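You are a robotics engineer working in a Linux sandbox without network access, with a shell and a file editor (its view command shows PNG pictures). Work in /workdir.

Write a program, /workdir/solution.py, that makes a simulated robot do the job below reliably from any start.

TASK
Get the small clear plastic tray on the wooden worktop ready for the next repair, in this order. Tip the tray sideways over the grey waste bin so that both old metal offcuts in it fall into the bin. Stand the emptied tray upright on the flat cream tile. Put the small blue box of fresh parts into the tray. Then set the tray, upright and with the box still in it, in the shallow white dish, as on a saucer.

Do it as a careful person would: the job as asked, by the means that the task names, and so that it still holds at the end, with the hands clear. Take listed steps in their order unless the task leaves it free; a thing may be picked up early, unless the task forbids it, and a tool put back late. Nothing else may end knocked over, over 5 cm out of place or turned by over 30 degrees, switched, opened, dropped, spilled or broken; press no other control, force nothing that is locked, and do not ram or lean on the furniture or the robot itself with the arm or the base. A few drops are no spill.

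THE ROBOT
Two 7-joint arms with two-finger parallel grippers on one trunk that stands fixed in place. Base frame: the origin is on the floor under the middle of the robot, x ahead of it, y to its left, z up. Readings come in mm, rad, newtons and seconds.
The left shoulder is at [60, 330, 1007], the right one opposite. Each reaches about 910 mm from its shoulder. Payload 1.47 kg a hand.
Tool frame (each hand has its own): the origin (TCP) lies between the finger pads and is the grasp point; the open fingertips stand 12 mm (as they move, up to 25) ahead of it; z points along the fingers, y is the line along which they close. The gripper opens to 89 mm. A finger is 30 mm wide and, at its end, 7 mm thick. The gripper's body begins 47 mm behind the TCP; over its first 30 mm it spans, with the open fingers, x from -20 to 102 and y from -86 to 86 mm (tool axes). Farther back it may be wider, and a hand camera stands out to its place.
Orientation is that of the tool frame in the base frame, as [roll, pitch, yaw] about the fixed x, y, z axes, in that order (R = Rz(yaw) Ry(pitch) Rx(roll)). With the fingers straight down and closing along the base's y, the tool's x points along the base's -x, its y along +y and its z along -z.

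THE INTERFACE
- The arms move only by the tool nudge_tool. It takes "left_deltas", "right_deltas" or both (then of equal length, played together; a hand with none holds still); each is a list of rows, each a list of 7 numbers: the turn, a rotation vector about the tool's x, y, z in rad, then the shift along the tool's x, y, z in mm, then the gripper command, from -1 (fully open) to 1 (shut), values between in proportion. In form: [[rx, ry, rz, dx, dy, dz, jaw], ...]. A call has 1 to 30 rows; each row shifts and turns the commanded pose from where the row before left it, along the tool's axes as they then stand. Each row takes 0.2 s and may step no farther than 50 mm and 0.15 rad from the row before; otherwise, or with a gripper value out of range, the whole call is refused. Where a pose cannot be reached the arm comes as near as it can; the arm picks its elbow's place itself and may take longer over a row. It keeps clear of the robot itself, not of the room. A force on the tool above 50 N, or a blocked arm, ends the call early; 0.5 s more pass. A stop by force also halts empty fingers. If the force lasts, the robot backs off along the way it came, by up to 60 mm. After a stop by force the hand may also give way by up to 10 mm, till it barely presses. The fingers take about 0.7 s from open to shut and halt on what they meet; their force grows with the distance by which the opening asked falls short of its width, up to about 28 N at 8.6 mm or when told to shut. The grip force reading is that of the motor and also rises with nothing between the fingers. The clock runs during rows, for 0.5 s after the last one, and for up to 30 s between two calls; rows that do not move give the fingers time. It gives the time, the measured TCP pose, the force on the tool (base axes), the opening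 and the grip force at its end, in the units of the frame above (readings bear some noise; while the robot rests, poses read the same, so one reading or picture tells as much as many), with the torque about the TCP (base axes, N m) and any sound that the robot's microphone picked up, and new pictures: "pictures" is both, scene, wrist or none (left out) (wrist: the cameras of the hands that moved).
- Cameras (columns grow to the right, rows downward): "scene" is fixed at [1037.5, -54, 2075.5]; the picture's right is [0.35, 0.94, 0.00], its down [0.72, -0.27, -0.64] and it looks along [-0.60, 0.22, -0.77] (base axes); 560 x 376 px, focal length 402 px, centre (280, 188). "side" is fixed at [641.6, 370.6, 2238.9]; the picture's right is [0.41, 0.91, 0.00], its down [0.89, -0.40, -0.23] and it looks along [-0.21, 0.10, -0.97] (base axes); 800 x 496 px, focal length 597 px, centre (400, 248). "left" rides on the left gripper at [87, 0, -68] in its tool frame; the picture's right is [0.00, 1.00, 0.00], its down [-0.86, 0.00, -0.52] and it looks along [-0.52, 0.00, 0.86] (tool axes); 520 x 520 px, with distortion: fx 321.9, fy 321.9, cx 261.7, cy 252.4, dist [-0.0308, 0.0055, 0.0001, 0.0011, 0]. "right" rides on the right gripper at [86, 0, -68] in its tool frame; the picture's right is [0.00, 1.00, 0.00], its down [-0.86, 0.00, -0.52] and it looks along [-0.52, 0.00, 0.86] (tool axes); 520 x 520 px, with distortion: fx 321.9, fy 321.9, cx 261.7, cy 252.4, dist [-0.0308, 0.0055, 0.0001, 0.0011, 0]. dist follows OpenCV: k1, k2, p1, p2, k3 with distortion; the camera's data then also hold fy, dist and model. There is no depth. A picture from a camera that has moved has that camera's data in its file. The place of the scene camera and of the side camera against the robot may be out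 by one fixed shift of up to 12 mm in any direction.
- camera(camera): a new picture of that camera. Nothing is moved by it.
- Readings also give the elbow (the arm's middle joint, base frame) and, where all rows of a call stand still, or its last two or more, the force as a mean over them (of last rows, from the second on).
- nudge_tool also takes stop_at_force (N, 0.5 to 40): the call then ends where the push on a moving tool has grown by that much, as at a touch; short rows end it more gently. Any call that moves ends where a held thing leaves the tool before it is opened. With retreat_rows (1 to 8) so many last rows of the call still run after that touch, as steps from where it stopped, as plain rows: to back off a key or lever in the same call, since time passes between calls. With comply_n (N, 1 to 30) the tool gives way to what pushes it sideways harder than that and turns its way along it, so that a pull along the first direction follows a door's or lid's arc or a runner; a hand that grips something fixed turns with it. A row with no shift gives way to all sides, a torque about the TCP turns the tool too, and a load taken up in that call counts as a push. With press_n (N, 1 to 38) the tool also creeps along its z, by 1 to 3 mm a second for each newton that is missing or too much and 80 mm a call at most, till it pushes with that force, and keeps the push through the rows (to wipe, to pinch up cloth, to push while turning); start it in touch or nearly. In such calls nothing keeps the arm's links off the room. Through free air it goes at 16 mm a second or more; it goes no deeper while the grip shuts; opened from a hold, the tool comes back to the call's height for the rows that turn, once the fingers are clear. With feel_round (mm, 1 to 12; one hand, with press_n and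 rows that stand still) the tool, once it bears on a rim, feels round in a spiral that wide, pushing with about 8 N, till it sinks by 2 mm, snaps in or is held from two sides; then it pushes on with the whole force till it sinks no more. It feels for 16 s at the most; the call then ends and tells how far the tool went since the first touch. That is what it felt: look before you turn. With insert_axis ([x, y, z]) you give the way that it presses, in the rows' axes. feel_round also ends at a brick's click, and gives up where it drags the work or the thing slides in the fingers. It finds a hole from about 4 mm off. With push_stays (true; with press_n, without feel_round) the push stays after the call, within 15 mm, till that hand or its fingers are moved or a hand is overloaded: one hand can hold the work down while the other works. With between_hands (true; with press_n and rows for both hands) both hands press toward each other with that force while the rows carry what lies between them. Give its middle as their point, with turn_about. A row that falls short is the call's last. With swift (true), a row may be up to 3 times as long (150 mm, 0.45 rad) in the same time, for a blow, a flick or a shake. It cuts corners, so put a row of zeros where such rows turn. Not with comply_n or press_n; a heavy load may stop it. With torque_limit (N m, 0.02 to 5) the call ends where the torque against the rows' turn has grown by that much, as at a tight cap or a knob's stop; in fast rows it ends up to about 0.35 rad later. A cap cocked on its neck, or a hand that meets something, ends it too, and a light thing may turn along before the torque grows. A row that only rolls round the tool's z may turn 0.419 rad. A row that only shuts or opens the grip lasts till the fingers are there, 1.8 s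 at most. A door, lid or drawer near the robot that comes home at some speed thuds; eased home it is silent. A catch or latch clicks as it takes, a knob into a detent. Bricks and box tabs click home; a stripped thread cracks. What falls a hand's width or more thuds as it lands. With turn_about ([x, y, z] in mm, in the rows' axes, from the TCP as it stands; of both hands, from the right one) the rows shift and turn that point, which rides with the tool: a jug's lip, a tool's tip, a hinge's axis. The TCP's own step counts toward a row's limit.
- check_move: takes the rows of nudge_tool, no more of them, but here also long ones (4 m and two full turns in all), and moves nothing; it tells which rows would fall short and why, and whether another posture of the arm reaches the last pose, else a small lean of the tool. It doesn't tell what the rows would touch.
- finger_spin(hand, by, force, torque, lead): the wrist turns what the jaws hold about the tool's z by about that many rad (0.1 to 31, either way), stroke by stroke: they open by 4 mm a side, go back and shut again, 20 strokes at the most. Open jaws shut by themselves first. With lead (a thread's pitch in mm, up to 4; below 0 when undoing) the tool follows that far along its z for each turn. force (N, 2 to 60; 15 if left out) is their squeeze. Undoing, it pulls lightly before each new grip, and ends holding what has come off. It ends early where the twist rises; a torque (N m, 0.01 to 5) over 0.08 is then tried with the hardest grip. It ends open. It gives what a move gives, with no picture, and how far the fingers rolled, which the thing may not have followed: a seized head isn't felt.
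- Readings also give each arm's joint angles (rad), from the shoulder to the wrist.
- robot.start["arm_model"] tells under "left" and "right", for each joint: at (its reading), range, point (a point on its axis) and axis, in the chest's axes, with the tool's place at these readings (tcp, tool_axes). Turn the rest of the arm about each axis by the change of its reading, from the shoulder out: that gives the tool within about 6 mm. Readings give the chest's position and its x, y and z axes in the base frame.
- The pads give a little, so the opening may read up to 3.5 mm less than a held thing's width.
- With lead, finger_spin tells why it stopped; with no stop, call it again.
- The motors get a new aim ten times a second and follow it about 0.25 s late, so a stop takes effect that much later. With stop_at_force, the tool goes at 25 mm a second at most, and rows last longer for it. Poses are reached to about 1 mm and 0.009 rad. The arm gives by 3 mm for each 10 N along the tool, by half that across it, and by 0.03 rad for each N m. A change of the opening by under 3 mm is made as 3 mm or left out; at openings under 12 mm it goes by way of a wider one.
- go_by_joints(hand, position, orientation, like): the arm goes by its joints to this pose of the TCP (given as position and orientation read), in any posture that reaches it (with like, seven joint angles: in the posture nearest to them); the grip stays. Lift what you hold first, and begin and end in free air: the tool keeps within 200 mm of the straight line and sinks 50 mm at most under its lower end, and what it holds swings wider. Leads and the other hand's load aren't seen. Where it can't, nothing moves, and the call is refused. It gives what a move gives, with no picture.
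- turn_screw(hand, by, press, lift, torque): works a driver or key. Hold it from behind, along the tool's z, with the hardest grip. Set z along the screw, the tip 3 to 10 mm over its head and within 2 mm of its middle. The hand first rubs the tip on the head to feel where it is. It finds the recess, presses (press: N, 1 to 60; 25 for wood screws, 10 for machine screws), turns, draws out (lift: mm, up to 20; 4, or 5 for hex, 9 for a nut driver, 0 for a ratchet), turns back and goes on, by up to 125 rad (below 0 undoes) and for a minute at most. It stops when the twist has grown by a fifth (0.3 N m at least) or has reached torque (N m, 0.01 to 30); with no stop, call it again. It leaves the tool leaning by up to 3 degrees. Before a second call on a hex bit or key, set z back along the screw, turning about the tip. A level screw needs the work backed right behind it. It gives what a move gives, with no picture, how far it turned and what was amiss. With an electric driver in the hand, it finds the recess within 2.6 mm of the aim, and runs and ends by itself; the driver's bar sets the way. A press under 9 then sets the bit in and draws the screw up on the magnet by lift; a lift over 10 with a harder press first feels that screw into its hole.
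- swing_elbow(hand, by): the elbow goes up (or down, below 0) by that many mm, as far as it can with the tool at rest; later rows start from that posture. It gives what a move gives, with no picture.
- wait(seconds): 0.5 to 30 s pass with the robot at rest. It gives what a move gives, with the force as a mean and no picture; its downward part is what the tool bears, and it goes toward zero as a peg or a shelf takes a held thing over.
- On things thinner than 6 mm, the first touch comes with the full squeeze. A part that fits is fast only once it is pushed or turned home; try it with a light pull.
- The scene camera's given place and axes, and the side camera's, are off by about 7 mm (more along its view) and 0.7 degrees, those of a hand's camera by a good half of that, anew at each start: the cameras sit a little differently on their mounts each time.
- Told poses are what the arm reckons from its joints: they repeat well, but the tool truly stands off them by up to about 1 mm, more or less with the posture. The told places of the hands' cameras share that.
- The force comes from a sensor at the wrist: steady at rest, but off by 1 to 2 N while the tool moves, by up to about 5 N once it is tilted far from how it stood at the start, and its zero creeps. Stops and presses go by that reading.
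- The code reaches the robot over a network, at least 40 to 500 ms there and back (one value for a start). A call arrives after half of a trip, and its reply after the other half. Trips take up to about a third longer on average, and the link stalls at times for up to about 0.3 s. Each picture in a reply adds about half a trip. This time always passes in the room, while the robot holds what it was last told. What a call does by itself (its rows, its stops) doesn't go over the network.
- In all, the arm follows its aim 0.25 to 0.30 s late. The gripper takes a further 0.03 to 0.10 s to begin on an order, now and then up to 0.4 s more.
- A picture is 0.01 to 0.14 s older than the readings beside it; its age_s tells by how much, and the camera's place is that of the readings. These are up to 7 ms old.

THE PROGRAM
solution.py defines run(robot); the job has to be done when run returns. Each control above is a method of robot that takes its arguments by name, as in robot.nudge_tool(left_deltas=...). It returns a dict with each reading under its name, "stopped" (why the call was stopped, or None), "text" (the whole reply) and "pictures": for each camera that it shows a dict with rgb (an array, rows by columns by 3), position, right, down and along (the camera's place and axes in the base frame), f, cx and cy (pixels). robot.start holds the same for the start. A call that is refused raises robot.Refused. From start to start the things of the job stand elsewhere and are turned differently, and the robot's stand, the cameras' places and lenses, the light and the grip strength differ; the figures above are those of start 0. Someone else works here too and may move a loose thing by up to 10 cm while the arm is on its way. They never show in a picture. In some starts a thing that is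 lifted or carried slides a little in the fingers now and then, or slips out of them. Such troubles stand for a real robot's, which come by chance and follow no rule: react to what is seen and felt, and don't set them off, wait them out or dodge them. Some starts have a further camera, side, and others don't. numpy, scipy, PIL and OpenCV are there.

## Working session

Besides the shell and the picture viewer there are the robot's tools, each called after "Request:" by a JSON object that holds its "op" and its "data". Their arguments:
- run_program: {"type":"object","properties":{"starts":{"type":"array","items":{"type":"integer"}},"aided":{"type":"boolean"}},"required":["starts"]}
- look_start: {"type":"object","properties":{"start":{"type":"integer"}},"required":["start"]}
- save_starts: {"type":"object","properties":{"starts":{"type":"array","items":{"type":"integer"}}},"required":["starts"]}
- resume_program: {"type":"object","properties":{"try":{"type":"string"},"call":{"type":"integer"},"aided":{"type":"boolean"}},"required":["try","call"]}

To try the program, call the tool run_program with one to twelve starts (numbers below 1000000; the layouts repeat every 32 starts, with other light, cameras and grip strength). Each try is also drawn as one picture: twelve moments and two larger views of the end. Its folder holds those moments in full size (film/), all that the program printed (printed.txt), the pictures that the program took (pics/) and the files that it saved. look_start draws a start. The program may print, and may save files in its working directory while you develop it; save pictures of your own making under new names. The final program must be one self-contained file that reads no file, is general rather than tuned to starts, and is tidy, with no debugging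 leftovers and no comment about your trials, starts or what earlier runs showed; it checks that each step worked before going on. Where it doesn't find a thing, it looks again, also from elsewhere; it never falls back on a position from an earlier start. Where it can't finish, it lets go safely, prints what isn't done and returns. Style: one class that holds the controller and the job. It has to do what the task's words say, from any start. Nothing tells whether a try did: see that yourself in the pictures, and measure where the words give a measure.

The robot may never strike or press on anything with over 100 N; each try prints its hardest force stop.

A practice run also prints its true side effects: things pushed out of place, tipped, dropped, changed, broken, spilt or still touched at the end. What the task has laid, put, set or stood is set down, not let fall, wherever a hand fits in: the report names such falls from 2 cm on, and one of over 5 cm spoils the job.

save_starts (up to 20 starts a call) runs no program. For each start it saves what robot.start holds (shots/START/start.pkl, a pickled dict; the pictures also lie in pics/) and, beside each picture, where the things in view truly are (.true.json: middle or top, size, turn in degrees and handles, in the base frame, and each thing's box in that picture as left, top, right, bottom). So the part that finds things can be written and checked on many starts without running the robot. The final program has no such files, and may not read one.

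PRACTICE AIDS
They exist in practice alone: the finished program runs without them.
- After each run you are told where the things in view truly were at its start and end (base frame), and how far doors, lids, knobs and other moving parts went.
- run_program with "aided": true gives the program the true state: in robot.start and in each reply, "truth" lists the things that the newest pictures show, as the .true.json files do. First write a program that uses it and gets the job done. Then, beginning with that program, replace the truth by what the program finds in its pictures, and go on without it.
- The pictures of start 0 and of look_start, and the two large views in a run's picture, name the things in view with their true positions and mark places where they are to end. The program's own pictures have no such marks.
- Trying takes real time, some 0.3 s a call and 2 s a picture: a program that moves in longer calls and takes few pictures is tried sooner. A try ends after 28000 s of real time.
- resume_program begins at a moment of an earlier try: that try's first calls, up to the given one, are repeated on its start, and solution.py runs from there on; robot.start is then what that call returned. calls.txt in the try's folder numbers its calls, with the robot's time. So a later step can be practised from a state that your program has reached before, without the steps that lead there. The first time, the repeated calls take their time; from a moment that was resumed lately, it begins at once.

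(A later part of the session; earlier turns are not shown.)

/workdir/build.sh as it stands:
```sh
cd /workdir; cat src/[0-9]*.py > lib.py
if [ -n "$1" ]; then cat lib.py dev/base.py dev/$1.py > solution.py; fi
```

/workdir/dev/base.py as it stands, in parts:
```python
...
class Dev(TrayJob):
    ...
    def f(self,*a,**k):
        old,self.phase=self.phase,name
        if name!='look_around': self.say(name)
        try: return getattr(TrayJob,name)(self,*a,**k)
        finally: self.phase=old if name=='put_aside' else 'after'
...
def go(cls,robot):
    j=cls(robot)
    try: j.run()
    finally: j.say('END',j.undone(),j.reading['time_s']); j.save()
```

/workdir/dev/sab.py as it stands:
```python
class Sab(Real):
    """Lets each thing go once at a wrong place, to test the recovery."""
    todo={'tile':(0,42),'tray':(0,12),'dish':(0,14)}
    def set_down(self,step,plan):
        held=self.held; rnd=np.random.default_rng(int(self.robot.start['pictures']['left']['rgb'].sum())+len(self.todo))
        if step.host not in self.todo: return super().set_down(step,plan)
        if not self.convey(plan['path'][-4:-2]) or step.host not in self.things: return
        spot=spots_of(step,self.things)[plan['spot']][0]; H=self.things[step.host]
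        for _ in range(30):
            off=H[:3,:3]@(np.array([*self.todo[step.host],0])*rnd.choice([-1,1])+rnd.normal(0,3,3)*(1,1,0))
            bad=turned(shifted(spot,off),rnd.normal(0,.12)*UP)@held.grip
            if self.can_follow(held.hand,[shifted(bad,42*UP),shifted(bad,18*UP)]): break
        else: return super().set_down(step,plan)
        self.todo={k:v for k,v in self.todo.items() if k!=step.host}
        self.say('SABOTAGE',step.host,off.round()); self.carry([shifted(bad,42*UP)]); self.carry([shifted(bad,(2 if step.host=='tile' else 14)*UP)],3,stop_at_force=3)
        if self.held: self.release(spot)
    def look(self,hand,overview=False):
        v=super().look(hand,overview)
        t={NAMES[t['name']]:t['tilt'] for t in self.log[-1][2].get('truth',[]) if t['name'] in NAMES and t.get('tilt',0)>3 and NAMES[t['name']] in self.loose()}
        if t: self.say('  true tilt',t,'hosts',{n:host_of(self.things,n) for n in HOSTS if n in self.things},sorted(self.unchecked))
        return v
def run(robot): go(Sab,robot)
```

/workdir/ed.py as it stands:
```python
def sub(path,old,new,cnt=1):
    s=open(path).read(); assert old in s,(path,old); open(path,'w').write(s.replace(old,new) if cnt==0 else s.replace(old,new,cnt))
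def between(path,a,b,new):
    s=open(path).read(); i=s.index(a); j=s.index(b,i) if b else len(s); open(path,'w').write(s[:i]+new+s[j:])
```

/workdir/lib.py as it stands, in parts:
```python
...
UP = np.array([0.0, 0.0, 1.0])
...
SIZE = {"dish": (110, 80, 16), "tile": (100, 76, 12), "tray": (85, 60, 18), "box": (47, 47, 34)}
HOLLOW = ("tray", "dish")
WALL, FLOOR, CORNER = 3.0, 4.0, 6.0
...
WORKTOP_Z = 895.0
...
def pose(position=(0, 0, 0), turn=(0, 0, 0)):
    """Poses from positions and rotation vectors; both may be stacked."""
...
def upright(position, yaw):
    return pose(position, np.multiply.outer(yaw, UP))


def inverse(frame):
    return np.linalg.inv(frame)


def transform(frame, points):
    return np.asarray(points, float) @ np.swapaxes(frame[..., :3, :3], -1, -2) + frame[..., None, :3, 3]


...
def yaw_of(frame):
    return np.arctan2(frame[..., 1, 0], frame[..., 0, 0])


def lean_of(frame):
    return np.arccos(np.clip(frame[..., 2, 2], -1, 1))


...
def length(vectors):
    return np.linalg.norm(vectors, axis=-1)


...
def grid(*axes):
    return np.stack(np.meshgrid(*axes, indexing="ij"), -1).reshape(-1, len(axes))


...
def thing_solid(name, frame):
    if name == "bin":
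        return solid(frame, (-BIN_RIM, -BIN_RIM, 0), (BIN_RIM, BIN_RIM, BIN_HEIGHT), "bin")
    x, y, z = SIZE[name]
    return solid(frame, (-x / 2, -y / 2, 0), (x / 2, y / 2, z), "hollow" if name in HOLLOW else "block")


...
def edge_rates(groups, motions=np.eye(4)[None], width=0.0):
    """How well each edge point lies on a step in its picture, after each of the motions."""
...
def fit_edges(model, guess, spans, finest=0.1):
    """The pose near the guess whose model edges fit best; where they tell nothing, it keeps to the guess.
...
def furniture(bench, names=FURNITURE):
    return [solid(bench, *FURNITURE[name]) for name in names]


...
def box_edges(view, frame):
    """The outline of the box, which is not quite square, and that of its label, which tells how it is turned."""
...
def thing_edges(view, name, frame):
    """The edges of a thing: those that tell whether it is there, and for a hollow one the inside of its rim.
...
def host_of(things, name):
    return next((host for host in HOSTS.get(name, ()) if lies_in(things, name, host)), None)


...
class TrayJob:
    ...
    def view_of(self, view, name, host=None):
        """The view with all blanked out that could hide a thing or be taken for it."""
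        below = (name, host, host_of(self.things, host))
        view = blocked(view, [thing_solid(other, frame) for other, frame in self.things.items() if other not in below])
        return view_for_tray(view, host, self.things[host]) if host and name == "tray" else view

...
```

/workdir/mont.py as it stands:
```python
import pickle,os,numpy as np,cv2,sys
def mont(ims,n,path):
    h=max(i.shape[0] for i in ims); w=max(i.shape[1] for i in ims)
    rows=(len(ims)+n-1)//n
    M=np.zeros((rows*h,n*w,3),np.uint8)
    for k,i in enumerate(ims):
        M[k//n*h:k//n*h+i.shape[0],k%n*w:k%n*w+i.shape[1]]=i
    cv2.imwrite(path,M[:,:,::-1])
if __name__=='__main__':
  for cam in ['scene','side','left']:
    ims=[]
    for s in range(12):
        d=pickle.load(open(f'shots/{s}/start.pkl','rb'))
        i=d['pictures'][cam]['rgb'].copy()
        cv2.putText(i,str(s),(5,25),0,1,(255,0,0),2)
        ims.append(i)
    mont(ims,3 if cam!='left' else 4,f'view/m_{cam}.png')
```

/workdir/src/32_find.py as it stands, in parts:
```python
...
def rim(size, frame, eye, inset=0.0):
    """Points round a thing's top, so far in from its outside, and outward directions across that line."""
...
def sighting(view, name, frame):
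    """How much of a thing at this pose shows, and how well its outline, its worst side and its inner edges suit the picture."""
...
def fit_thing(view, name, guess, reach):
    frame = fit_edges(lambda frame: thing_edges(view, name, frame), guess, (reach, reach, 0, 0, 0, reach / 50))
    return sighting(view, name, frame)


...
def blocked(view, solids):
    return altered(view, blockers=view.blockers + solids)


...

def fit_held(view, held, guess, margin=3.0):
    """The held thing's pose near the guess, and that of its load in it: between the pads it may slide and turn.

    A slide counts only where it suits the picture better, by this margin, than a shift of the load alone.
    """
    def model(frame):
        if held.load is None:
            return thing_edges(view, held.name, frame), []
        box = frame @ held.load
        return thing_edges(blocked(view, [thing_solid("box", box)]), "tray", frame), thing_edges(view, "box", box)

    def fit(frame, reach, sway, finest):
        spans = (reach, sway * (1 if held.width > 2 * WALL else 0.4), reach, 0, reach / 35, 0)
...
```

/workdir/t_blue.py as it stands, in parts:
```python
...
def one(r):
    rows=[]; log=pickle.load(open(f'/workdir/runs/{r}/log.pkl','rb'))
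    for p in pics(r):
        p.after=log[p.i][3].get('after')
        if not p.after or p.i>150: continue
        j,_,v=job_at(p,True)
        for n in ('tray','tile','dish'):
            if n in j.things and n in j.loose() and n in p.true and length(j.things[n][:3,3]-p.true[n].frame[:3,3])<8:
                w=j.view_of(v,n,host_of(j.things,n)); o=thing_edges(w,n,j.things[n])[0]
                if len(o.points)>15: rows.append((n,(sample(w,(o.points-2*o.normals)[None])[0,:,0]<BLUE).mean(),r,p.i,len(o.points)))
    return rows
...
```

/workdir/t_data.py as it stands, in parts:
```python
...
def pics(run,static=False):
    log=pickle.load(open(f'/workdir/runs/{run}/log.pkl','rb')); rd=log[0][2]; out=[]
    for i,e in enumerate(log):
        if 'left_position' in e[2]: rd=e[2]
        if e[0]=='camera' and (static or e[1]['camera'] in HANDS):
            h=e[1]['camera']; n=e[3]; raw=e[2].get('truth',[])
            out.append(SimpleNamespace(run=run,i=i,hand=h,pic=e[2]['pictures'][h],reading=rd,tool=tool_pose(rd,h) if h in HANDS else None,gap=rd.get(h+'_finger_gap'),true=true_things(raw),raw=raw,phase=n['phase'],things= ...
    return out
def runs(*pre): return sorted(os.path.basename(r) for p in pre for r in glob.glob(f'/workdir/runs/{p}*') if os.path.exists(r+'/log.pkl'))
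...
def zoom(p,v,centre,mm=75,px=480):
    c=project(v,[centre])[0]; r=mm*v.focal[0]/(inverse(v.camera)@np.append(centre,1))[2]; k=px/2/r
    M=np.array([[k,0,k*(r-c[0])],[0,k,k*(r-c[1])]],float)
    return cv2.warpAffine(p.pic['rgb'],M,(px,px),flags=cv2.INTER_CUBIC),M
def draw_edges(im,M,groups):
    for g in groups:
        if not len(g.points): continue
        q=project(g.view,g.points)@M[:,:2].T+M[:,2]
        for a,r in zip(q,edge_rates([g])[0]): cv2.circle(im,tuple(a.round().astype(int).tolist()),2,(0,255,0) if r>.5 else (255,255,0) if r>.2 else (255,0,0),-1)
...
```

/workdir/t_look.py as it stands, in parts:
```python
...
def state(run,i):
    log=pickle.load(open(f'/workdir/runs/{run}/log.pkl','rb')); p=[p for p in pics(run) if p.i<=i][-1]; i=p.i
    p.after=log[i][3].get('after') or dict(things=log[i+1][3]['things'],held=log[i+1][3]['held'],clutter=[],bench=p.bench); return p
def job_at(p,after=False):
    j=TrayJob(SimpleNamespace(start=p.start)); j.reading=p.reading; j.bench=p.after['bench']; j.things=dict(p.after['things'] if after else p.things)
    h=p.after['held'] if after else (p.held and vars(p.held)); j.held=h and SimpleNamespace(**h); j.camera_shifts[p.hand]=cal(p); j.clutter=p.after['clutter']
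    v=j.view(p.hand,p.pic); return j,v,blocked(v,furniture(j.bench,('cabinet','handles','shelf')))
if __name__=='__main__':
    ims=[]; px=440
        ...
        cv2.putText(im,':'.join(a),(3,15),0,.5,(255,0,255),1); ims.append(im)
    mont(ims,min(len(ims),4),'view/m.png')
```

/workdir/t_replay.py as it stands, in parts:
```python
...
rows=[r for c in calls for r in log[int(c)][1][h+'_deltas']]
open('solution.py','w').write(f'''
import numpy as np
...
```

```bash
cd /workdir; cat src_c8a/[0-9]*.py dev/base.py dev/real.py dev/sab.py > solution.py; python - <<'E'
from ed import *
sub('solution.py',"todo={'tile':(0,42),'tray':(0,12),'dish':(0,14)}","todo={'tray':(0,12),'dish':(0,14)}")
sub('solution.py',"def run(robot): go(Sab,robot)","""def run(robot):
    import os
    n=len([d for d in os.listdir('/workdir/runs') if d.startswith('024')]); k=int(robot.start['pictures']['left']['rgb'].sum())%3
    Sab.todo={'tray':(0,12)} if k==0 else {'dish':(0,14)}
    go(Sab,robot)""")
sub('solution.py',"""    import os
    n=len([d for d in os.listdir('/workdir/runs') if d.startswith('024')]); k""","    k")
E
```

```text
(no output)
```

Request:
{"op": "run_program", "data": {"starts": [58,59,61,67,57,60], "aided": true}}

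```text
start 58: the program ran to its end; ended at 161 s after 98 calls; force stops 0; side effects: none; picture: runs/024_start58/film.png
truly, at the start (base frame, mm): screw tray middle [639.0, -180.0, 904.0], turned -146.0 degrees; waste bin middle [506.0, 67.0, 1030.0], turned 45.0 degrees; ceramic soldering tile middle [734.0, -259.0, 901.0], turned 80.0 degrees; motors box middle [699.0, 1.0, 912.0], turned -66.0 degrees; screw tray top [639.0, -180.0, 899.0], turned -146.0 degrees; parts dish middle [810.0, -138.0, 903.0], turned 45.0 degrees; cable box middle [831.0, 244.0, 1337.0], turned -42.0 degrees; masking tape middle [689.0, 237.0, 907.0], turned 45.0 degrees
truly, at the end (base frame, mm): screw tray middle [810.0, -139.0, 908.0], turned -44.0 degrees; waste bin middle [506.0, 67.0, 1030.0], turned 45.0 degrees; ceramic soldering tile middle [734.0, -259.0, 901.0], turned 80.0 degrees; motors box middle [808.0, -141.0, 920.0], turned -43.0 degrees; screw tray top [810.0, -139.0, 903.0], turned -44.0 degrees; parts dish middle [810.0, -138.0, 903.0], turned 45.0 degrees; cable box middle [831.0, 244.0, 1337.0], turned -42.0 degrees; masking tape middle [689.0, 237.0, 907.0], turned 45.0 degrees
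truly, parts that move: cameras drawer slides from 0 (shut) to 130 (open) mm: 0 at the start, 0 to 0 on the way, 0 at the end; motors drawer slides from 0 (shut) to 130 (open) mm: 0 at the start, 0 to 0 on the way, 0 at the end; kitchen scale tare button slides from 0 (shut) to 2 (open) mm: -0 at the start, -0 to -0 on the way, -0 at the end; shields drawer slides from 0 (shut) to 130 (open) mm: 0 at the start, 0 to 0 on the way, 0 at the end; boards drawer slides from 0 (shut) to 130 (open) mm: 0 at the start, 0 to 0 on the way, 0 at the end; picks drawer slides from 0 (shut) to 130 (open) mm: 0 at the start, 0 to 0 on the way, 0 at the end; grey cupboard drawer slides from 0 (shut) to 475 (open) mm: 0 at the start, 0 to 0 on the way, 0 at the end; tested drawer slides from 0 (shut) to 130 (open) mm: 0 at the start, 0 to 0 on the way, 0 at the end
The job is done.

start 59: the program ran to its end; ended at 162 s after 109 calls; force stops 0; side effects: none; picture: runs/024_start59/film.png
truly, at the start (base frame, mm): screw tray middle [678.0, -78.0, 904.0], turned 176.0 degrees; waste bin middle [477.0, 72.0, 1030.0], turned -120.0 degrees; ceramic soldering tile middle [696.0, -249.0, 901.0], turned -41.0 degrees; motors box middle [810.0, -55.0, 912.0], turned -46.0 degrees; screw tray top [678.0, -78.0, 899.0], turned 176.0 degrees; parts dish middle [746.0, 11.0, 903.0], turned -46.0 degrees
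truly, at the end (base frame, mm): screw tray middle [752.0, 26.0, 916.0], turned 57.0 degrees; waste bin middle [477.0, 72.0, 1030.0], turned -120.0 degrees; ceramic soldering tile middle [696.0, -249.0, 901.0], turned -41.0 degrees; motors box middle [739.0, 27.0, 927.0], turned -34.0 degrees; screw tray top [753.0, 27.0, 911.0], turned 57.0 degrees; parts dish middle [746.0, 11.0, 903.0], turned -46.0 degrees
truly, parts that move: cameras drawer slides from 0 (shut) to 130 (open) mm: 0 at the start, 0 to 0 on the way, 0 at the end; motors drawer slides from 0 (shut) to 130 (open) mm: 0 at the start, 0 to 0 on the way, 0 at the end; shields drawer slides from 0 (shut) to 130 (open) mm: 0 at the start, 0 to 0 on the way, 0 at the end; kitchen scale tare button slides from 0 (shut) to 2 (open) mm: -0 at the start, -0 to -0 on the way, -0 at the end; grey cupboard drawer slides from 0 (shut) to 475 (open) mm: 0 at the start, 0 to 0 on the way, 0 at the end; picks drawer slides from 0 (shut) to 130 (open) mm: 0 at the start, 0 to 0 on the way, 0 at the end; boards drawer slides from 0 (shut) to 130 (open) mm: 0 at the start, 0 to 0 on the way, 0 at the end; tested drawer slides from 0 (shut) to 130 (open) mm: 0 at the start, 0 to 0 on the way, 0 at the end
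The job is done.

start 61: the program ran to its end; ended at 173 s after 96 calls; force stops 0; side effects: none; picture: runs/024_start61/film.png
truly, at the start (base frame, mm): screw tray middle [713.0, -146.0, 904.0], turned -119.0 degrees; waste bin middle [513.0, 8.0, 1030.0], turned 40.0 degrees; ceramic soldering tile middle [696.0, -301.0, 901.0], turned 52.0 degrees; motors box middle [808.0, -52.0, 912.0], turned 140.0 degrees; screw tray top [713.0, -146.0, 899.0], turned -119.0 degrees; parts dish middle [896.0, -122.0, 903.0], turned 45.0 degrees; cable box middle [831.0, 173.0, 1337.0], turned -42.0 degrees
truly, at the end (base frame, mm): screw tray middle [890.0, -115.0, 914.0], turned 135.0 degrees; waste bin middle [513.0, 8.0, 1030.0], turned 40.0 degrees; ceramic soldering tile middle [696.0, -301.0, 901.0], turned 52.0 degrees; motors box middle [895.0, -119.0, 925.0], turned 135.0 degrees; screw tray top [890.0, -114.0, 909.0], turned 135.0 degrees; parts dish middle [896.0, -122.0, 903.0], turned 45.0 degrees; cable box middle [831.0, 173.0, 1337.0], turned -42.0 degrees
truly, parts that move: cameras drawer slides from 0 (shut) to 130 (open) mm: 0 at the start, 0 to 0 on the way, 0 at the end; motors drawer slides from 0 (shut) to 130 (open) mm: 0 at the start, 0 to 0 on the way, 0 at the end; shields drawer slides from 0 (shut) to 130 (open) mm: 0 at the start, 0 to 0 on the way, 0 at the end; boards drawer slides from 0 (shut) to 130 (open) mm: 0 at the start, 0 to 0 on the way, 0 at the end; picks drawer slides from 0 (shut) to 130 (open) mm: 0 at the start, 0 to 0 on the way, 0 at the end; tested drawer slides from 0 (shut) to 130 (open) mm: 0 at the start, 0 to 0 on the way, 0 at the end; kitchen scale tare button slides from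 0 (shut) to 2 (open) mm: -0 at the start, -0 to -0 on the way, -0 at the end; grey cupboard drawer slides from 0 (shut) to 475 (open) mm: 0 at the start, 0 to 0 on the way, 0 at the end
The job is done.

start 67: the program ran to its end; ended at 201 s after 123 calls; force stops 0; side effects: none; picture: runs/024_start67/film.png
truly, at the start (base frame, mm): screw tray middle [631.0, -161.0, 904.0], turned 176.0 degrees; waste bin middle [508.0, 85.0, 1030.0], turned -53.0 degrees; ceramic soldering tile middle [721.0, -248.0, 901.0], turned -123.0 degrees; motors box middle [735.0, -42.0, 912.0], turned 100.0 degrees; screw tray top [631.0, -161.0, 899.0], turned 176.0 degrees; parts dish middle [818.0, -134.0, 903.0], turned 68.0 degrees
truly, at the end (base frame, mm): screw tray middle [816.0, -139.0, 908.0], turned 158.0 degrees; waste bin middle [508.0, 85.0, 1030.0], turned -52.0 degrees; ceramic soldering tile middle [721.0, -248.0, 901.0], turned -123.0 degrees; motors box middle [813.0, -148.0, 926.0], turned 68.0 degrees; screw tray top [816.0, -139.0, 903.0], turned 158.0 degrees; parts dish middle [818.0, -134.0, 903.0], turned 68.0 degrees
truly, parts that move: cameras drawer slides from 0 (shut) to 130 (open) mm: 0 at the start, 0 to 0 on the way, 0 at the end; motors drawer slides from 0 (shut) to 130 (open) mm: 0 at the start, 0 to 0 on the way, 0 at the end; boards drawer slides from 0 (shut) to 130 (open) mm: 0 at the start, 0 to 0 on the way, 0 at the end; shields drawer slides from 0 (shut) to 130 (open) mm: 0 at the start, 0 to 0 on the way, 0 at the end; picks drawer slides from 0 (shut) to 130 (open) mm: 0 at the start, 0 to 0 on the way, 0 at the end; kitchen scale tare button slides from 0 (shut) to 2 (open) mm: -0 at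 the start, -0 to -0 on the way, -0 at the end; tested drawer slides from 0 (shut) to 130 (open) mm: 0 at the start, 0 to 0 on the way, 0 at the end; grey cupboard drawer slides from 0 (shut) to 475 (open) mm: 0 at the start, 0 to 0 on the way, 0 at the end
The job is done.

start 57: the program ran to its end; ended at 161 s after 99 calls; force stops 0; side effects: none; picture: runs/024_start57/film.png
truly, at the start (base frame, mm): screw tray middle [716.0, -13.0, 904.0], turned 150.0 degrees; waste bin middle [538.0, 93.0, 1030.0], turned -129.0 degrees; ceramic soldering tile middle [747.0, -270.0, 901.0], turned 138.0 degrees; motors box middle [684.0, -200.0, 912.0], turned -123.0 degrees; screw tray top [716.0, -13.0, 899.0], turned 150.0 degrees; parts dish middle [858.0, -141.0, 903.0], turned -123.0 degrees
truly, at the end (base frame, mm): screw tray middle [853.0, -136.0, 914.0], turned 146.0 degrees; waste bin middle [538.0, 93.0, 1030.0], turned -129.0 degrees; ceramic soldering tile middle [747.0, -270.0, 901.0], turned 138.0 degrees; motors box middle [866.0, -126.0, 925.0], turned -124.0 degrees; screw tray top [852.0, -135.0, 909.0], turned 146.0 degrees; parts dish middle [858.0, -141.0, 903.0], turned -123.0 degrees
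truly, parts that move: cameras drawer slides from 0 (shut) to 130 (open) mm: 0 at the start, 0 to 0 on the way, 0 at the end; motors drawer slides from 0 (shut) to 130 (open) mm: 0 at the start, 0 to 0 on the way, 0 at the end; kitchen scale tare button slides from 0 (shut) to 2 (open) mm: -0 at the start, -0 to -0 on the way, -0 at the end; shields drawer slides from 0 (shut) to 130 (open) mm: 0 at the start, 0 to 0 on the way, 0 at the end; boards drawer slides from 0 (shut) to 130 (open) mm: 0 at the start, 0 to 0 on the way, 0 at the end; grey cupboard drawer slides from 0 (shut) to 475 (open) mm: 0 at the start, 0 to 0 on the way, 0 at the end; picks drawer slides from 0 (shut) to 130 (open) mm: 0 at the start, 0 to 0 on the way, 0 at the end; tested drawer slides from 0 (shut) to 130 (open) mm: 0 at the start, 0 to 0 on the way, 0 at the end
The job is done.

start 60: the program ran to its end; ended at 152 s after 94 calls; force stops 0; side effects: none; picture: runs/024_start60/film.png
truly, at the start (base frame, mm): screw tray middle [651.0, -28.0, 904.0], turned -101.0 degrees; waste bin middle [590.0, 188.0, 1030.0], turned 51.0 degrees; metal offcut middle [665.0, -31.0, 900.0], turned -101.0 degrees; metal offcut middle [636.0, -25.0, 900.0], turned -101.0 degrees; ceramic soldering tile middle [767.0, -177.0, 901.0], turned 14.0 degrees; motors box middle [803.0, 40.0, 912.0], turned 54.0 degrees; screw tray top [651.0, -28.0, 899.0], turned -101.0 degrees; parts dish middle [841.0, -71.0, 903.0], turned -49.0 degrees
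truly, at the end (base frame, mm): screw tray middle [845.0, -77.0, 908.0], turned -139.0 degrees; waste bin middle [590.0, 188.0, 1030.0], turned 50.0 degrees; metal offcut middle [515.0, 217.0, 900.0], turned -9.0 degrees; metal offcut middle [610.0, 184.0, 900.0], turned -159.0 degrees; ceramic soldering tile middle [767.0, -177.0, 901.0], turned 14.0 degrees; motors box middle [849.0, -85.0, 920.0], turned 41.0 degrees; screw tray top [845.0, -77.0, 903.0], turned -139.0 degrees; parts dish middle [841.0, -71.0, 903.0], turned -49.0 degrees
truly, parts that move: cameras drawer slides from 0 (shut) to 130 (open) mm: 0 at the start, 0 to 0 on the way, 0 at the end; motors drawer slides from 0 (shut) to 130 (open) mm: 0 at the start, 0 to 0 on the way, 0 at the end; kitchen scale tare button slides from 0 (shut) to 2 (open) mm: -0 at the start, -0 to -0 on the way, -0 at the end; shields drawer slides from 0 (shut) to 130 (open) mm: 0 at the start, 0 to 0 on the way, 0 at the end; boards drawer slides from 0 (shut) to 130 (open) mm: 0 at the start, 0 to 0 on the way, 0 at the end; picks drawer slides from 0 (shut) to 130 (open) mm: 0 at the start, 0 to 0 on the way, 0 at the end; grey cupboard drawer slides from 0 (shut) to 475 (open) mm: 0 at the start, 0 to 0 on the way, 0 at the end; tested drawer slides from 0 (shut) to 130 (open) mm: 0 at the start, 0 to 0 on the way, 0 at the end
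The job is done.
```

```bash
cd /workdir; export OMP_NUM_THREADS=1 OPENBLAS_NUM_THREADS=1; for s in 58 59 61 67 57 60; do echo == $s; sed -n '/SABOT/,$p' runs/024_start$s/dev.txt | grep -v "nudge\|pick_up\|set_down\|dish cost" | cut -c1-150 | head -11; done; python - <<'E'
from t_look import *
ims=[]
for r in runs('024'):
    ps=[(p,n) for p in pics(r) for n in ('box','tray') if n in p.true and p.true[n].tilt>8 and not p.held and not (n=='box' and 'tray' in p.true and p.true['tray'].tilt>8)][:2]
    for p,n in ps:
        p=state(r,p.i); j,v0,v=job_at(p,True); im,M=zoom(p,v,p.true[n].centre,80,400)
        for m in ('tray','box','dish'):
            if m in j.things: draw_edges(im,M,thing_edges(j.view_of(v,m,host_of(j.things,m)),m,j.things[m]))
        cv2.putText(im,f"{r[-2:]}:{p.i} d{length(v.camera[:3,3]-p.true[n].centre):.0f}",(3,15),0,.5,(255,0,255),1); ims.append(im)
mont(ims,4,'view/m.png')
E
```

```text
== 58
[59] SABOTAGE tray [-14.  -5.   0.]
[64] PLAN tray->dish r w60 l 30 s  0 c 3.6 1s
[79]   grip tray gap 59.9 off [-1.   1.2  0.1] 1 bias [ 0.5 -0.1 -2.5] 1 depth 16.0
[98] END [] 161.2
== 59
[81] SABOTAGE dish [ 9. 15.  0.]
[87]   look ERR tray [ -7.4 -11.7  -8. ] -9; JUMP box [735.8, 21.8, 903.0] y44 -> [737.8, 25.6, 903.0] y54; ERR box [-1.2 -1.4 -7. ] -2
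[87]   true tilt {'tray': 14, 'box': 14} hosts {'tray': 'dish', 'box': 'tray'} ['tray']
[90]   look ERR tray [ -6.5 -11.1  -8. ] -8; ERR box [-0.1 -0.7 -7. ] -1
[90]   true tilt {'tray': 14, 'box': 14} hosts {'tray': 'dish', 'box': 'tray'} ['tray']
[95]   look ERR tray [ -6.7 -11.9  -8. ] -7; ERR box [-0.1 -0.7 -7. ] 1
[95]   true tilt {'tray': 14, 'box': 14} hosts {'tray': 'dish', 'box': 'tray'} ['tray']
[98]   look ERR tray [ -6.3 -11.9  -8. ] -6; ERR box [ 0.4 -0.4 -7. ] 1
[98]   true tilt {'tray': 14, 'box': 14} hosts {'tray': 'dish', 'box': 'tray'} ['tray']
[102]   look ERR tray [ -4.4 -11.2  -8. ] -4; ERR box [ 1.4 -0.4 -7. ] 3
[102]   true tilt {'tray': 14, 'box': 14} hosts {'tray': 'dish', 'box': 'tray'} ['tray']
== 61
[83] SABOTAGE dish [-8.  8.  0.]
[89]   look ERR tray [ 4.1 -2.5 -6. ] -2; ERR box [ 4.2  3.1 -5. ] -5
[89]   true tilt {'tray': 12, 'box': 12} hosts {'tray': 'dish', 'box': 'tray'} ['tray']
[93]   look ERR tray [ 3.6 -2.  -6. ] -2; ERR box [ 3.7  2.3 -5. ] -3
[93]   true tilt {'tray': 12, 'box': 12} hosts {'tray': 'dish', 'box': 'tray'} []
[96] END [] 172.5
== 67
[61] SABOTAGE tray [-12.   7.   0.]
[67]   look FORGOT box
[67]   true tilt {'box': 19} hosts {'tray': 'tile'} ['box']
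[72]   look found box [711.4, -259.5, 911.0] y57; ERR box [ 0.4 -5.5 -7. ] 1
[72]   true tilt {'box': 19} hosts {'tray': 'tile', 'box': 'tray'} []
[72] PLAN tray->dish r w 3 l 40 s -0 c 4.4 0s
[77]   look ERR box [ 2.5 -3.6 -7. ] 4
[77]   true tilt {'box': 19} hosts {'tray': 'tile', 'box': 'tray'} []
[79]   look ERR box [ 1.7 -4.7 -7. ] 6
[79]   true tilt {'box': 19} hosts {'tray': 'tile', 'box': 'tray'} []
[84]   look ERR box [ 2.5 -4.3 -7. ] 5
== 57
[89] SABOTAGE dish [-9.  5.  0.]
[95]   look ERR tray [ 5.3 -2.8 -6. ] 0
[95]   true tilt {'tray': 12, 'box': 12} hosts {'tray': 'dish', 'box': 'tray'} []
[99] END [] 161.3
== 60
[60] SABOTAGE tray [ -4. -12.   0.]
[65]   look ERR box [ 0.4 -0.  -6. ] 1
[65]   true tilt {'box': 18} hosts {'tray': 'tile', 'box': 'tray'} []
[65] PLAN tray->dish r w 3 l 40 s  0 c 4.4 1s
[68]   look ERR box [ 2.  1. -6.] 2
[68]   true tilt {'box': 18} hosts {'tray': 'tile', 'box': 'tray'} []
[70]   look ERR box [ 2.5  2.9 -6. ] 3
[70]   true tilt {'box': 18} hosts {'tray': 'tile', 'box': 'tray'} []
[75]   grip tray gap 2.8 off [ 0.  -0.4  0.2] -0 bias [ 0.2 -8.  -1.2] 1 depth 12.3
[77]   look ERR box [ 2.4  8.6 -0.2] 2
[79]   look ERR box [ 6.   6.4 -0.4] 1
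```

View /workdir/view/m.png

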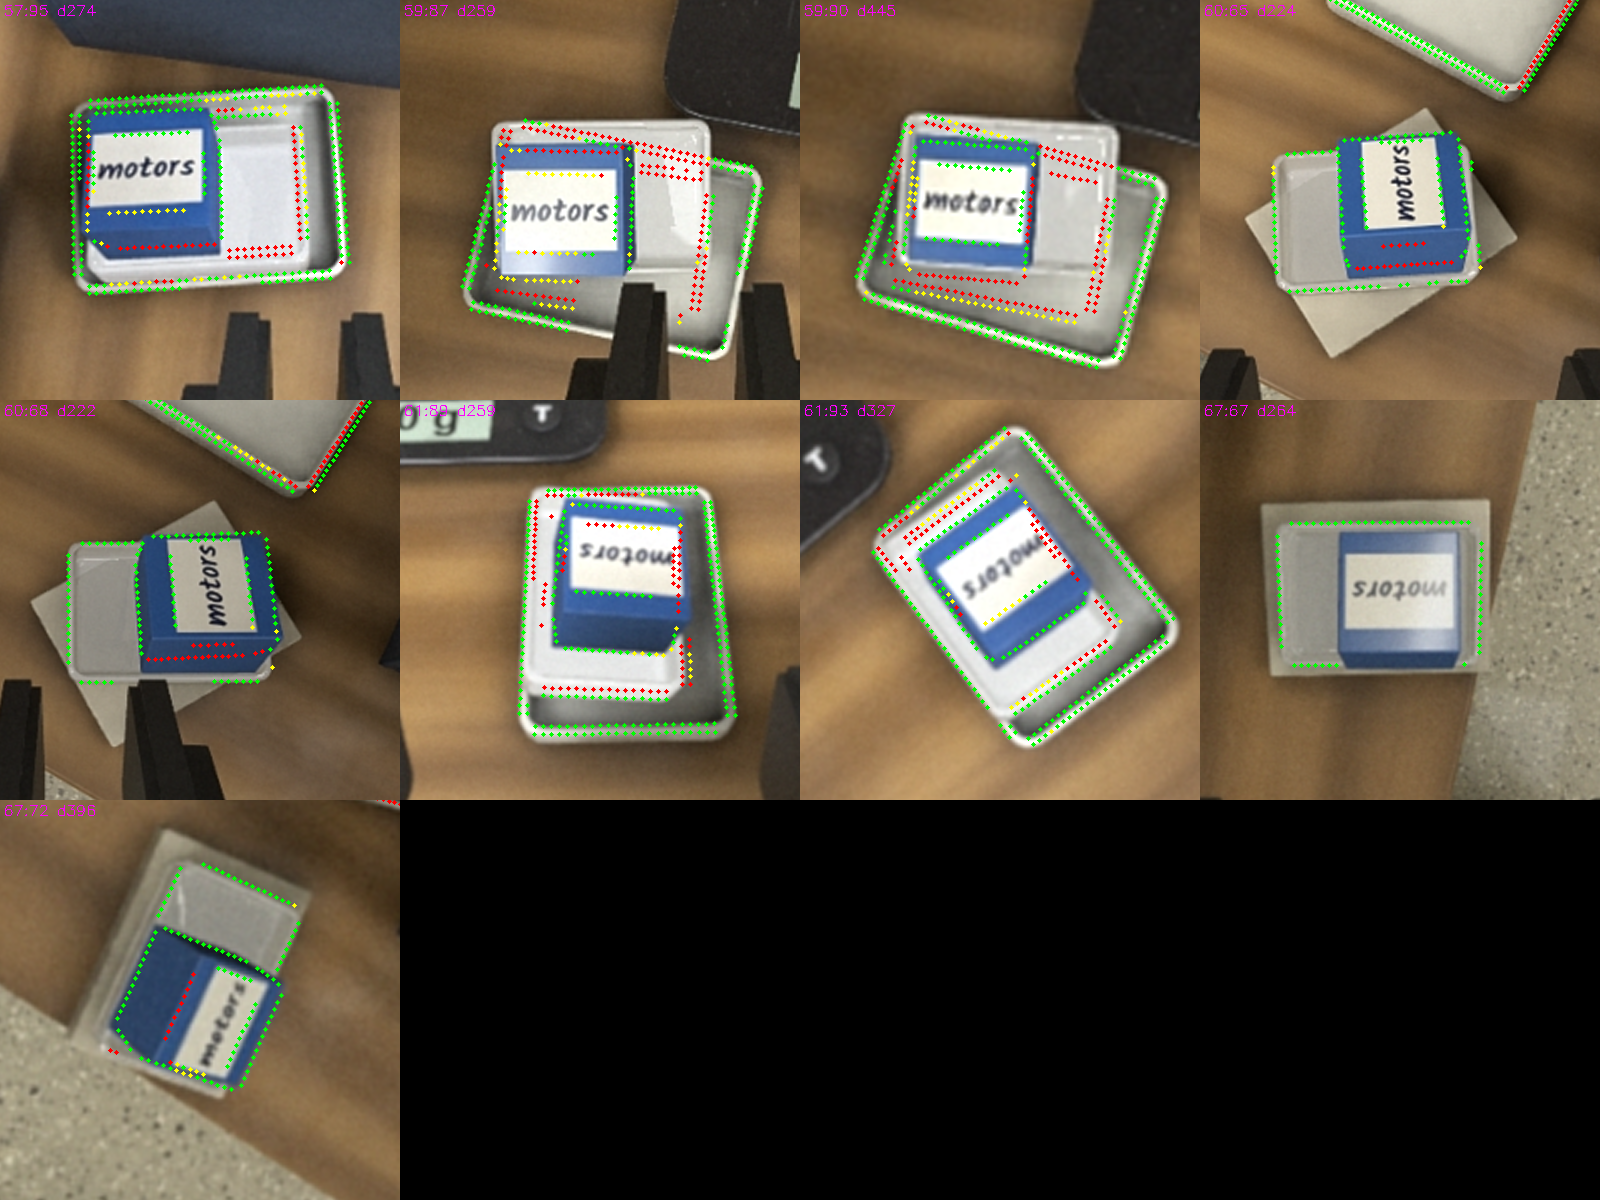

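```bash
cd /workdir; export OMP_NUM_THREADS=1 OPENBLAS_NUM_THREADS=1; cp src_c8a/32_find.py src/32_find.py; python - <<'E'
from ed import *
sub('src/32_find.py','''def fit_held(view, held, guess, margin=3.0):''','''def laden_edges(view, name, frame, load):
    """The edges of a thing, and those of the box if it has that for a load."""
    if load is None:
        return thing_edges(view, name, frame), []
    box = frame @ load
    return thing_edges(blocked(view, [thing_solid("box", box)]), name, frame), thing_edges(view, "box", box)


def resting(name, places, supports):
    """The poses in which a thing comes to rest when it is let down at these places, (x, y, yaw) each."""
    x, y, _ = SIZE[name]
    level = upright(places * (1, 1, 0), places[:, 2])
    feet = rim((x - 2, y - 2, 0), np.eye(4), UP)[0]
    ground = np.full((len(places), len(feet)), WORKTOP_Z, np.float32)
    for support, frame in supports.items():
        *size, height = SIZE[support]
        beyond = (np.abs(transform(inverse(frame) @ level, feet)[..., :2]) - np.divide(size, 2)).max(-1)
        top = frame[2, 3] + np.where((beyond < -WALL) & (support in HOLLOW), FLOOR, height)
        np.maximum(ground, top * (beyond < 0), out=ground)
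    slopes = grid(*[np.linspace(-0.35, 0.35, 15)] * 2, [0])
    lifts = np.array([(ground - rise).max(1) for rise in (slopes @ feet.T).astype(np.float32)])
    best = (lifts + length(slopes)[:, None]).argmin(0)
    return level @ pose(np.outer(lifts.min(0), UP), np.cross(slopes[best], UP))


def fit_resting(view, name, guess, load, supports, random):
    """The resting pose near the guess that suits the picture best, be it on the edge of one of the supports."""
    best, frame = np.array([(*guess[:2, 3], yaw_of(guess))]), None
    for spread, number in ((22, 8000), (5, 1500), (2.5, 600), (1, 300)):
        places = random.choice(best, number) + random.normal(0, spread, (number, 3)) * (1, 1, 0.012)
        frames = resting(name, np.vstack([best[:1], places]), supports)
        groups = sum(laden_edges(view, name, frames[0], load), [])
        order = np.argsort(-edge_rates(groups, frames[1:] @ inverse(frames[0]), min(spread / 2, 3)).sum(1))
        best, frame = places[order[:30]], frames[1 + order[0]]
    return frame


def fit_held(view, held, guess, margin=3.0):''')
sub('src/32_find.py','''    def model(frame):
        if held.load is None:
            return thing_edges(view, held.name, frame), []
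        box = frame @ held.load
        return thing_edges(blocked(view, [thing_solid("box", box)]), "tray", frame), thing_edges(view, "box", box)

    def fit(frame''','''    def model(frame):
        return laden_edges(view, held.name, frame, held.load)

    def fit(frame''')
E
sh build.sh; cat > t_perch.py <<'E'
from t_look import *
from multiprocessing import Pool
def merit(v,n,F,load):
    F=fit_edges(lambda f:sum(laden_edges(v,n,f,load),[]),F,(3,3,0,0,0,.06))
    if load is not None: load=inverse(F)@fit_thing(v,'box',F@load,5).frame
    own,borne=laden_edges(v,n,F,load); r=edge_rates(own+borne,width=1.)
    return F,r.mean() if r.size else 0,r.size
def one(r):
    rows=[]; log=pickle.load(open(f'/workdir/runs/{r}/log.pkl','rb')); rel=None; former={}; k=0; lastheld=None; rnd=np.random.default_rng(0)
    for p in pics(r):
        if p.held: lastheld=p.held; k=0; rel=None; former.update(p.things); continue
        if lastheld is None or lastheld.name=='dish' or k>=(4 if r[:3] in('023','024') else 1): continue
        n=lastheld.name
        if rel is None:
            if n not in p.things: continue
            rel=dict(p.things); former.update(p.things)
        k+=1
        if n not in p.true: continue
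        load=inverse(rel['tray'])@rel['box'] if n=='tray' and lastheld.load is not None else None
        v=view_of(p); v=blocked(v,furniture(p.bench,('cabinet','handles','shelf'))+[thing_solid('bin',former['bin'])])
        sup={m:former[m] for m in ('tile','dish','tray') if m!=n}
        v=blocked(v,[thing_solid(m,f) for m,f in sup.items()])
        t=time.time(); F=fit_resting(v,n,rel[n],load,sup,rnd); F,m1,c=merit(v,n,F,load); t=time.time()-t
        G=fit_edges(lambda f:sum(laden_edges(v,n,f,load),[]),rel[n],(7,7,0,0,0,.14)); G,m0,c0=merit(v,n,G,load)
        e=(F@pose((0,0,SIZE[n][2]/2)))[:3,3]-p.true[n].centre; s=sighting(blocked(v,[] if load is None else [thing_solid('box',F@load)]),n,F)
        rows.append((p.true[n].tilt>5,abs(F[2,3]-rel[n][2,3])>2.5,m1-m0,f"{r[:3]}_{r[9:]}:{p.i} {n}{'+' if load is not None else ''}>{host_of(rel,n)} e{e.round()} tilt {np.degrees(lean_of(F)):.0f}/{p.true[n].tilt} m{m1:.2f} vs {m0:.2f} n{c} w{s.worst:.2f} s{s.sides} {t:.1f}s"))
    return rows
if __name__=='__main__':
    R=sum(Pool(2).map(one,runs(*sys.argv[1:])),[])
    print(*[r[3] for r in R if r[0]],sep='\n'); N=[r for r in R if not r[0]]; print('seated',len(N),'of them called perched',sum(r[1] for r in N))
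    print(*[r[3] for r in sorted(N,key=lambda r:-r[2]) if r[1]][:12],sep='\n')
E
python t_perch.py 023 024 022 021
```

```text
023_48:61 tray>tile e[0. 1. 1.] tilt 12/16 m0.49 vs 0.25 n164 w0.52 s4 0.5s
023_48:67 tray>tile e[-1. -1.  1.] tilt 12/16 m0.41 vs 0.16 n164 w0.37 s4 0.6s
023_48:71 tray>tile e[47. 22.  5.] tilt 0/16 m0.17 vs 0.17 n164 w-0.50 s4 0.5s
023_48:75 tray>tile e[-3.  0.  1.] tilt 12/16 m0.50 vs 0.20 n164 w0.63 s4 0.6s
023_58:33 tray>tile e[ 1. -1.  1.] tilt 13/14 m0.60 vs 0.12 n164 w0.64 s4 0.5s
023_58:38 tray>tile e[ 1. -1.  1.] tilt 13/14 m0.35 vs 0.09 n164 w0.51 s4 0.5s
023_58:41 tray>tile e[ 1. -1.  1.] tilt 13/14 m0.38 vs 0.11 n164 w0.32 s4 0.5s
023_58:45 tray>tile e[ 1. -1.  1.] tilt 13/14 m0.42 vs 0.09 n164 w0.67 s4 0.5s
023_59:33 tray>tile e[-0. -2.  1.] tilt 17/16 m0.63 vs 0.24 n164 w0.49 s4 0.5s
023_59:36 tray>tile e[ 2. -4.  0.] tilt 14/15 m0.52 vs 0.18 n164 w0.50 s4 0.5s
023_59:39 tray>tile e[ 1. -3. -0.] tilt 14/15 m0.43 vs 0.19 n164 w0.47 s4 0.5s
023_59:43 tray>tile e[-0. -3.  0.] tilt 14/15 m0.47 vs 0.18 n164 w0.41 s4 0.5s
023_61:56 tray>tile e[ 0.  1. -0.] tilt 14/15 m0.54 vs 0.28 n164 w0.52 s4 0.5s
023_61:61 tray>tile e[ 0.  1. -0.] tilt 14/15 m0.43 vs 0.20 n164 w0.44 s4 0.5s
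023_61:65 tray>tile e[ 2.  2. -0.] tilt 14/15 m0.28 vs 0.15 n164 w0.35 s4 0.6s
023_61:69 tray>tile e[0. 4. 0.] tilt 17/15 m0.30 vs 0.11 n164 w0.21 s4 0.5s
024_57:95 tray+>dish e[8. 3. 0.] tilt 9/12 m0.54 vs 0.51 n207 w0.19 s4 0.6s
024_59:87 tray+>dish e[2. 1. 0.] tilt 17/14 m0.58 vs 0.36 n181 w0.88 s2 0.7s
024_59:90 tray+>dish e[ 2. -1. -0.] tilt 12/14 m0.60 vs 0.48 n218 w0.58 s4 0.7s
024_59:95 tray+>dish e[ 1. -3. -0.] tilt 14/14 m0.64 vs 0.49 n179 w0.36 s3 0.7s
024_59:98 tray+>dish e[ 1. -2. -0.] tilt 14/14 m0.72 vs 0.53 n192 w0.76 s4 0.7s
024_60:65 box>tray e[-0. -3.  0.] tilt 17/18 m0.92 vs 0.85 n96 w0.91 s4 0.4s
024_60:68 box>tray e[-0. -2.  0.] tilt 17/18 m0.94 vs 0.81 n77 w0.91 s3 0.4s
024_60:70 box>tray e[1. 1. 0.] tilt 14/18 m0.84 vs 0.84 n47 w0.72 s2 0.3s
024_61:89 tray+>dish e[ 5. -2. -0.] tilt 11/12 m0.55 vs 0.45 n201 w0.02 s4 0.7s
024_61:93 tray+>dish e[ 4. -3. -0.] tilt 11/12 m0.51 vs 0.47 n222 w0.04 s4 0.7s
024_67:67 box>tray e[-5.  2. -0.] tilt 14/19 m0.36 vs 0.31 n83 w-0.04 s4 0.4s
024_67:72 box>tray e[-1. -2. -1.] tilt 17/19 m0.86 vs 0.62 n83 w0.66 s3 0.4s
024_67:77 box>tray e[-0.  1. -0.] tilt 17/19 m0.92 vs 0.70 n77 w0.93 s3 0.3s
024_67:79 box>tray e[ 0. -0. -1.] tilt 17/19 m0.98 vs 0.79 n52 w0.98 s2 0.3s
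seated 115 of them called perched 14
022_58:88 tray+>dish e[-10.  -1.   6.] tilt 11/0 m0.65 vs 0.61 n224 w0.13 s4 0.7s
021_54:111 box>tray e[-2.  2.  7.] tilt 14/0 m0.39 vs 0.37 n72 w0.14 s3 0.4s
021_53:96 tray+>dish e[ 1. -1.  6.] tilt 9/0 m0.64 vs 0.66 n220 w0.05 s4 0.6s
021_46:64 box>tray e[0. 1. 7.] tilt 17/0 m0.84 vs 0.90 n91 w0.75 s4 0.4s
024_57:44 tray>tile e[-36.  52.  -4.] tilt 12/0 m0.31 vs 0.38 n164 w-0.13 s4 0.5s
024_59:66 box>tray e[2. 3. 6.] tilt 17/0 m0.85 vs 0.92 n93 w0.74 s4 0.4s
024_57:73 box>tray e[ 1. -1.  6.] tilt 17/0 m0.75 vs 0.82 n93 w0.73 s4 0.4s
022_60:104 tray+>dish e[-2. -3.  6.] tilt 9/0 m0.55 vs 0.63 n201 w0.40 s4 0.6s
021_53:70 box>tray e[ 3.  4. 10.] tilt 22/0 m0.76 vs 0.86 n94 w0.36 s4 0.3s
022_59:65 box>tray e[4. 2. 7.] tilt 17/0 m0.82 vs 0.92 n94 w0.64 s4 0.4s
024_58:95 tray+>dish e[ -0. -11.  11.] tilt 14/0 m0.60 vs 0.71 n225 w0.22 s4 0.7s
022_66:89 box>tray e[ 6.  2. 11.] tilt 24/0 m0.61 vs 0.72 n97 w0.21 s4 0.4s
```

```bash
cd /workdir; export OMP_NUM_THREADS=1 OPENBLAS_NUM_THREADS=1; cat > t_lean.py <<'E'
from t_look import *
from multiprocessing import Pool
def one(r):
    rows=[]; rel=None; former={}; k=0; lastheld=None
    for p in pics(r):
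        if p.held: lastheld=p.held; k=0; rel=None; former.update(p.things); continue
        if lastheld is None or not (lastheld.name=='box' or lastheld.load is not None) or k>=3: continue
        if rel is None:
            if 'box' not in p.things: continue
            rel=dict(p.things); former.update(p.things)
        k+=1
        if 'box' not in p.true or length(p.true['box'].centre-rel['box'][:3,3])>45: continue
        v=view_of(p); v=blocked(v,furniture(p.bench,('cabinet','handles','shelf'))+[thing_solid('bin',former['bin'])])
        G=fit_thing(v,'box',rel['box'],12); G=fit_thing(v,'box',G.frame,3)
        top=pose((0,0,25)); mod=lambda f:box_edges(v,f@inverse(top)); mer=lambda F:edge_rates(box_edges(v,F),width=1.).mean()
        def fit(F,sp): return fit_edges(mod,F@top,sp,.2)@inverse(top)
        C=[fit(G.frame@top@pose((0,0,5*bool(a or b)),(a,b,0))@inverse(top),(6,6,0,0,0,.1)) for a,b in ((0,0),(.25,0),(-.25,0),(0,.25),(0,-.25))]
        m=[mer(F) for F in C]
        rows.append((p.true['box'].tilt>5,max(m[1:])-m[0],f"{r[:3]}_{r[9:]}:{p.i} k{k} {lastheld.name} tilt {p.true['box'].tilt} m0 {m[0]:.2f} gain {max(m[1:])-m[0]:.2f} share {G.share:.2f} d{length(v.camera[:3,3]-G.frame[:3,3]):.0f}"))
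    return rows
if __name__=='__main__':
    R=sum(Pool(2).map(one,runs(*sys.argv[1:])),[])
    print(*[r[2] for r in R if r[0]],sep='\n'); N=[r for r in R if not r[0]]; print('level',len(N),np.percentile([r[1] for r in N],[0,50,90]))
    print(*[r[2] for r in sorted(N,key=lambda r:-r[1])][:10],sep='\n')
E
python t_lean.py 024 022 021 018
```

```text
024_57:95 k1 tray tilt 12 m0 0.76 gain 0.14 share 1.02 d290
024_59:87 k1 tray tilt 14 m0 0.59 gain 0.10 share 0.91 d273
024_59:90 k2 tray tilt 14 m0 0.64 gain 0.15 share 1.02 d457
024_59:95 k3 tray tilt 14 m0 0.67 gain 0.11 share 1.05 d422
024_60:65 k1 box tilt 18 m0 0.72 gain 0.17 share 0.99 d246
024_60:68 k2 box tilt 18 m0 0.67 gain 0.22 share 1.02 d245
024_60:70 k3 box tilt 18 m0 0.84 gain 0.15 share 0.45 d175
024_61:89 k1 tray tilt 12 m0 0.61 gain 0.19 share 1.02 d273
024_61:93 k2 tray tilt 12 m0 0.67 gain 0.12 share 1.01 d338
024_67:67 k1 box tilt 19 m0 0.31 gain 0.27 share 0.96 d288
024_67:72 k2 box tilt 19 m0 0.70 gain 0.16 share 1.04 d420
024_67:77 k3 box tilt 19 m0 0.57 gain 0.28 share 0.99 d246
024_67:119 k1 tray tilt 17 m0 0.66 gain 0.24 share 1.02 d269
level 173 [-0.3  -0.08 -0.01]
022_51:161 k3 tray tilt 0 m0 0.87 gain 0.01 share 0.43 d185
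021_47:114 k3 box tilt 0 m0 0.97 gain 0.01 share 0.43 d188
021_55:66 k2 box tilt 0 m0 0.87 gain 0.00 share 1.01 d254
021_50:73 k3 box tilt 0 m0 0.76 gain 0.00 share 0.41 d189
018_35:76 k3 box tilt 0 m0 0.97 gain 0.00 share 0.41 d187
021_55:68 k3 box tilt 0 m0 0.97 gain 0.00 share 0.46 d186
022_51:131 k3 tray tilt 0 m0 0.89 gain -0.00 share 0.46 d184
022_66:94 k3 box tilt 0 m0 0.98 gain -0.00 share 0.41 d185
024_57:79 k3 box tilt 0 m0 0.99 gain -0.00 share 0.41 d187
022_51:74 k3 box tilt 0 m0 0.96 gain -0.00 share 0.43 d185
```

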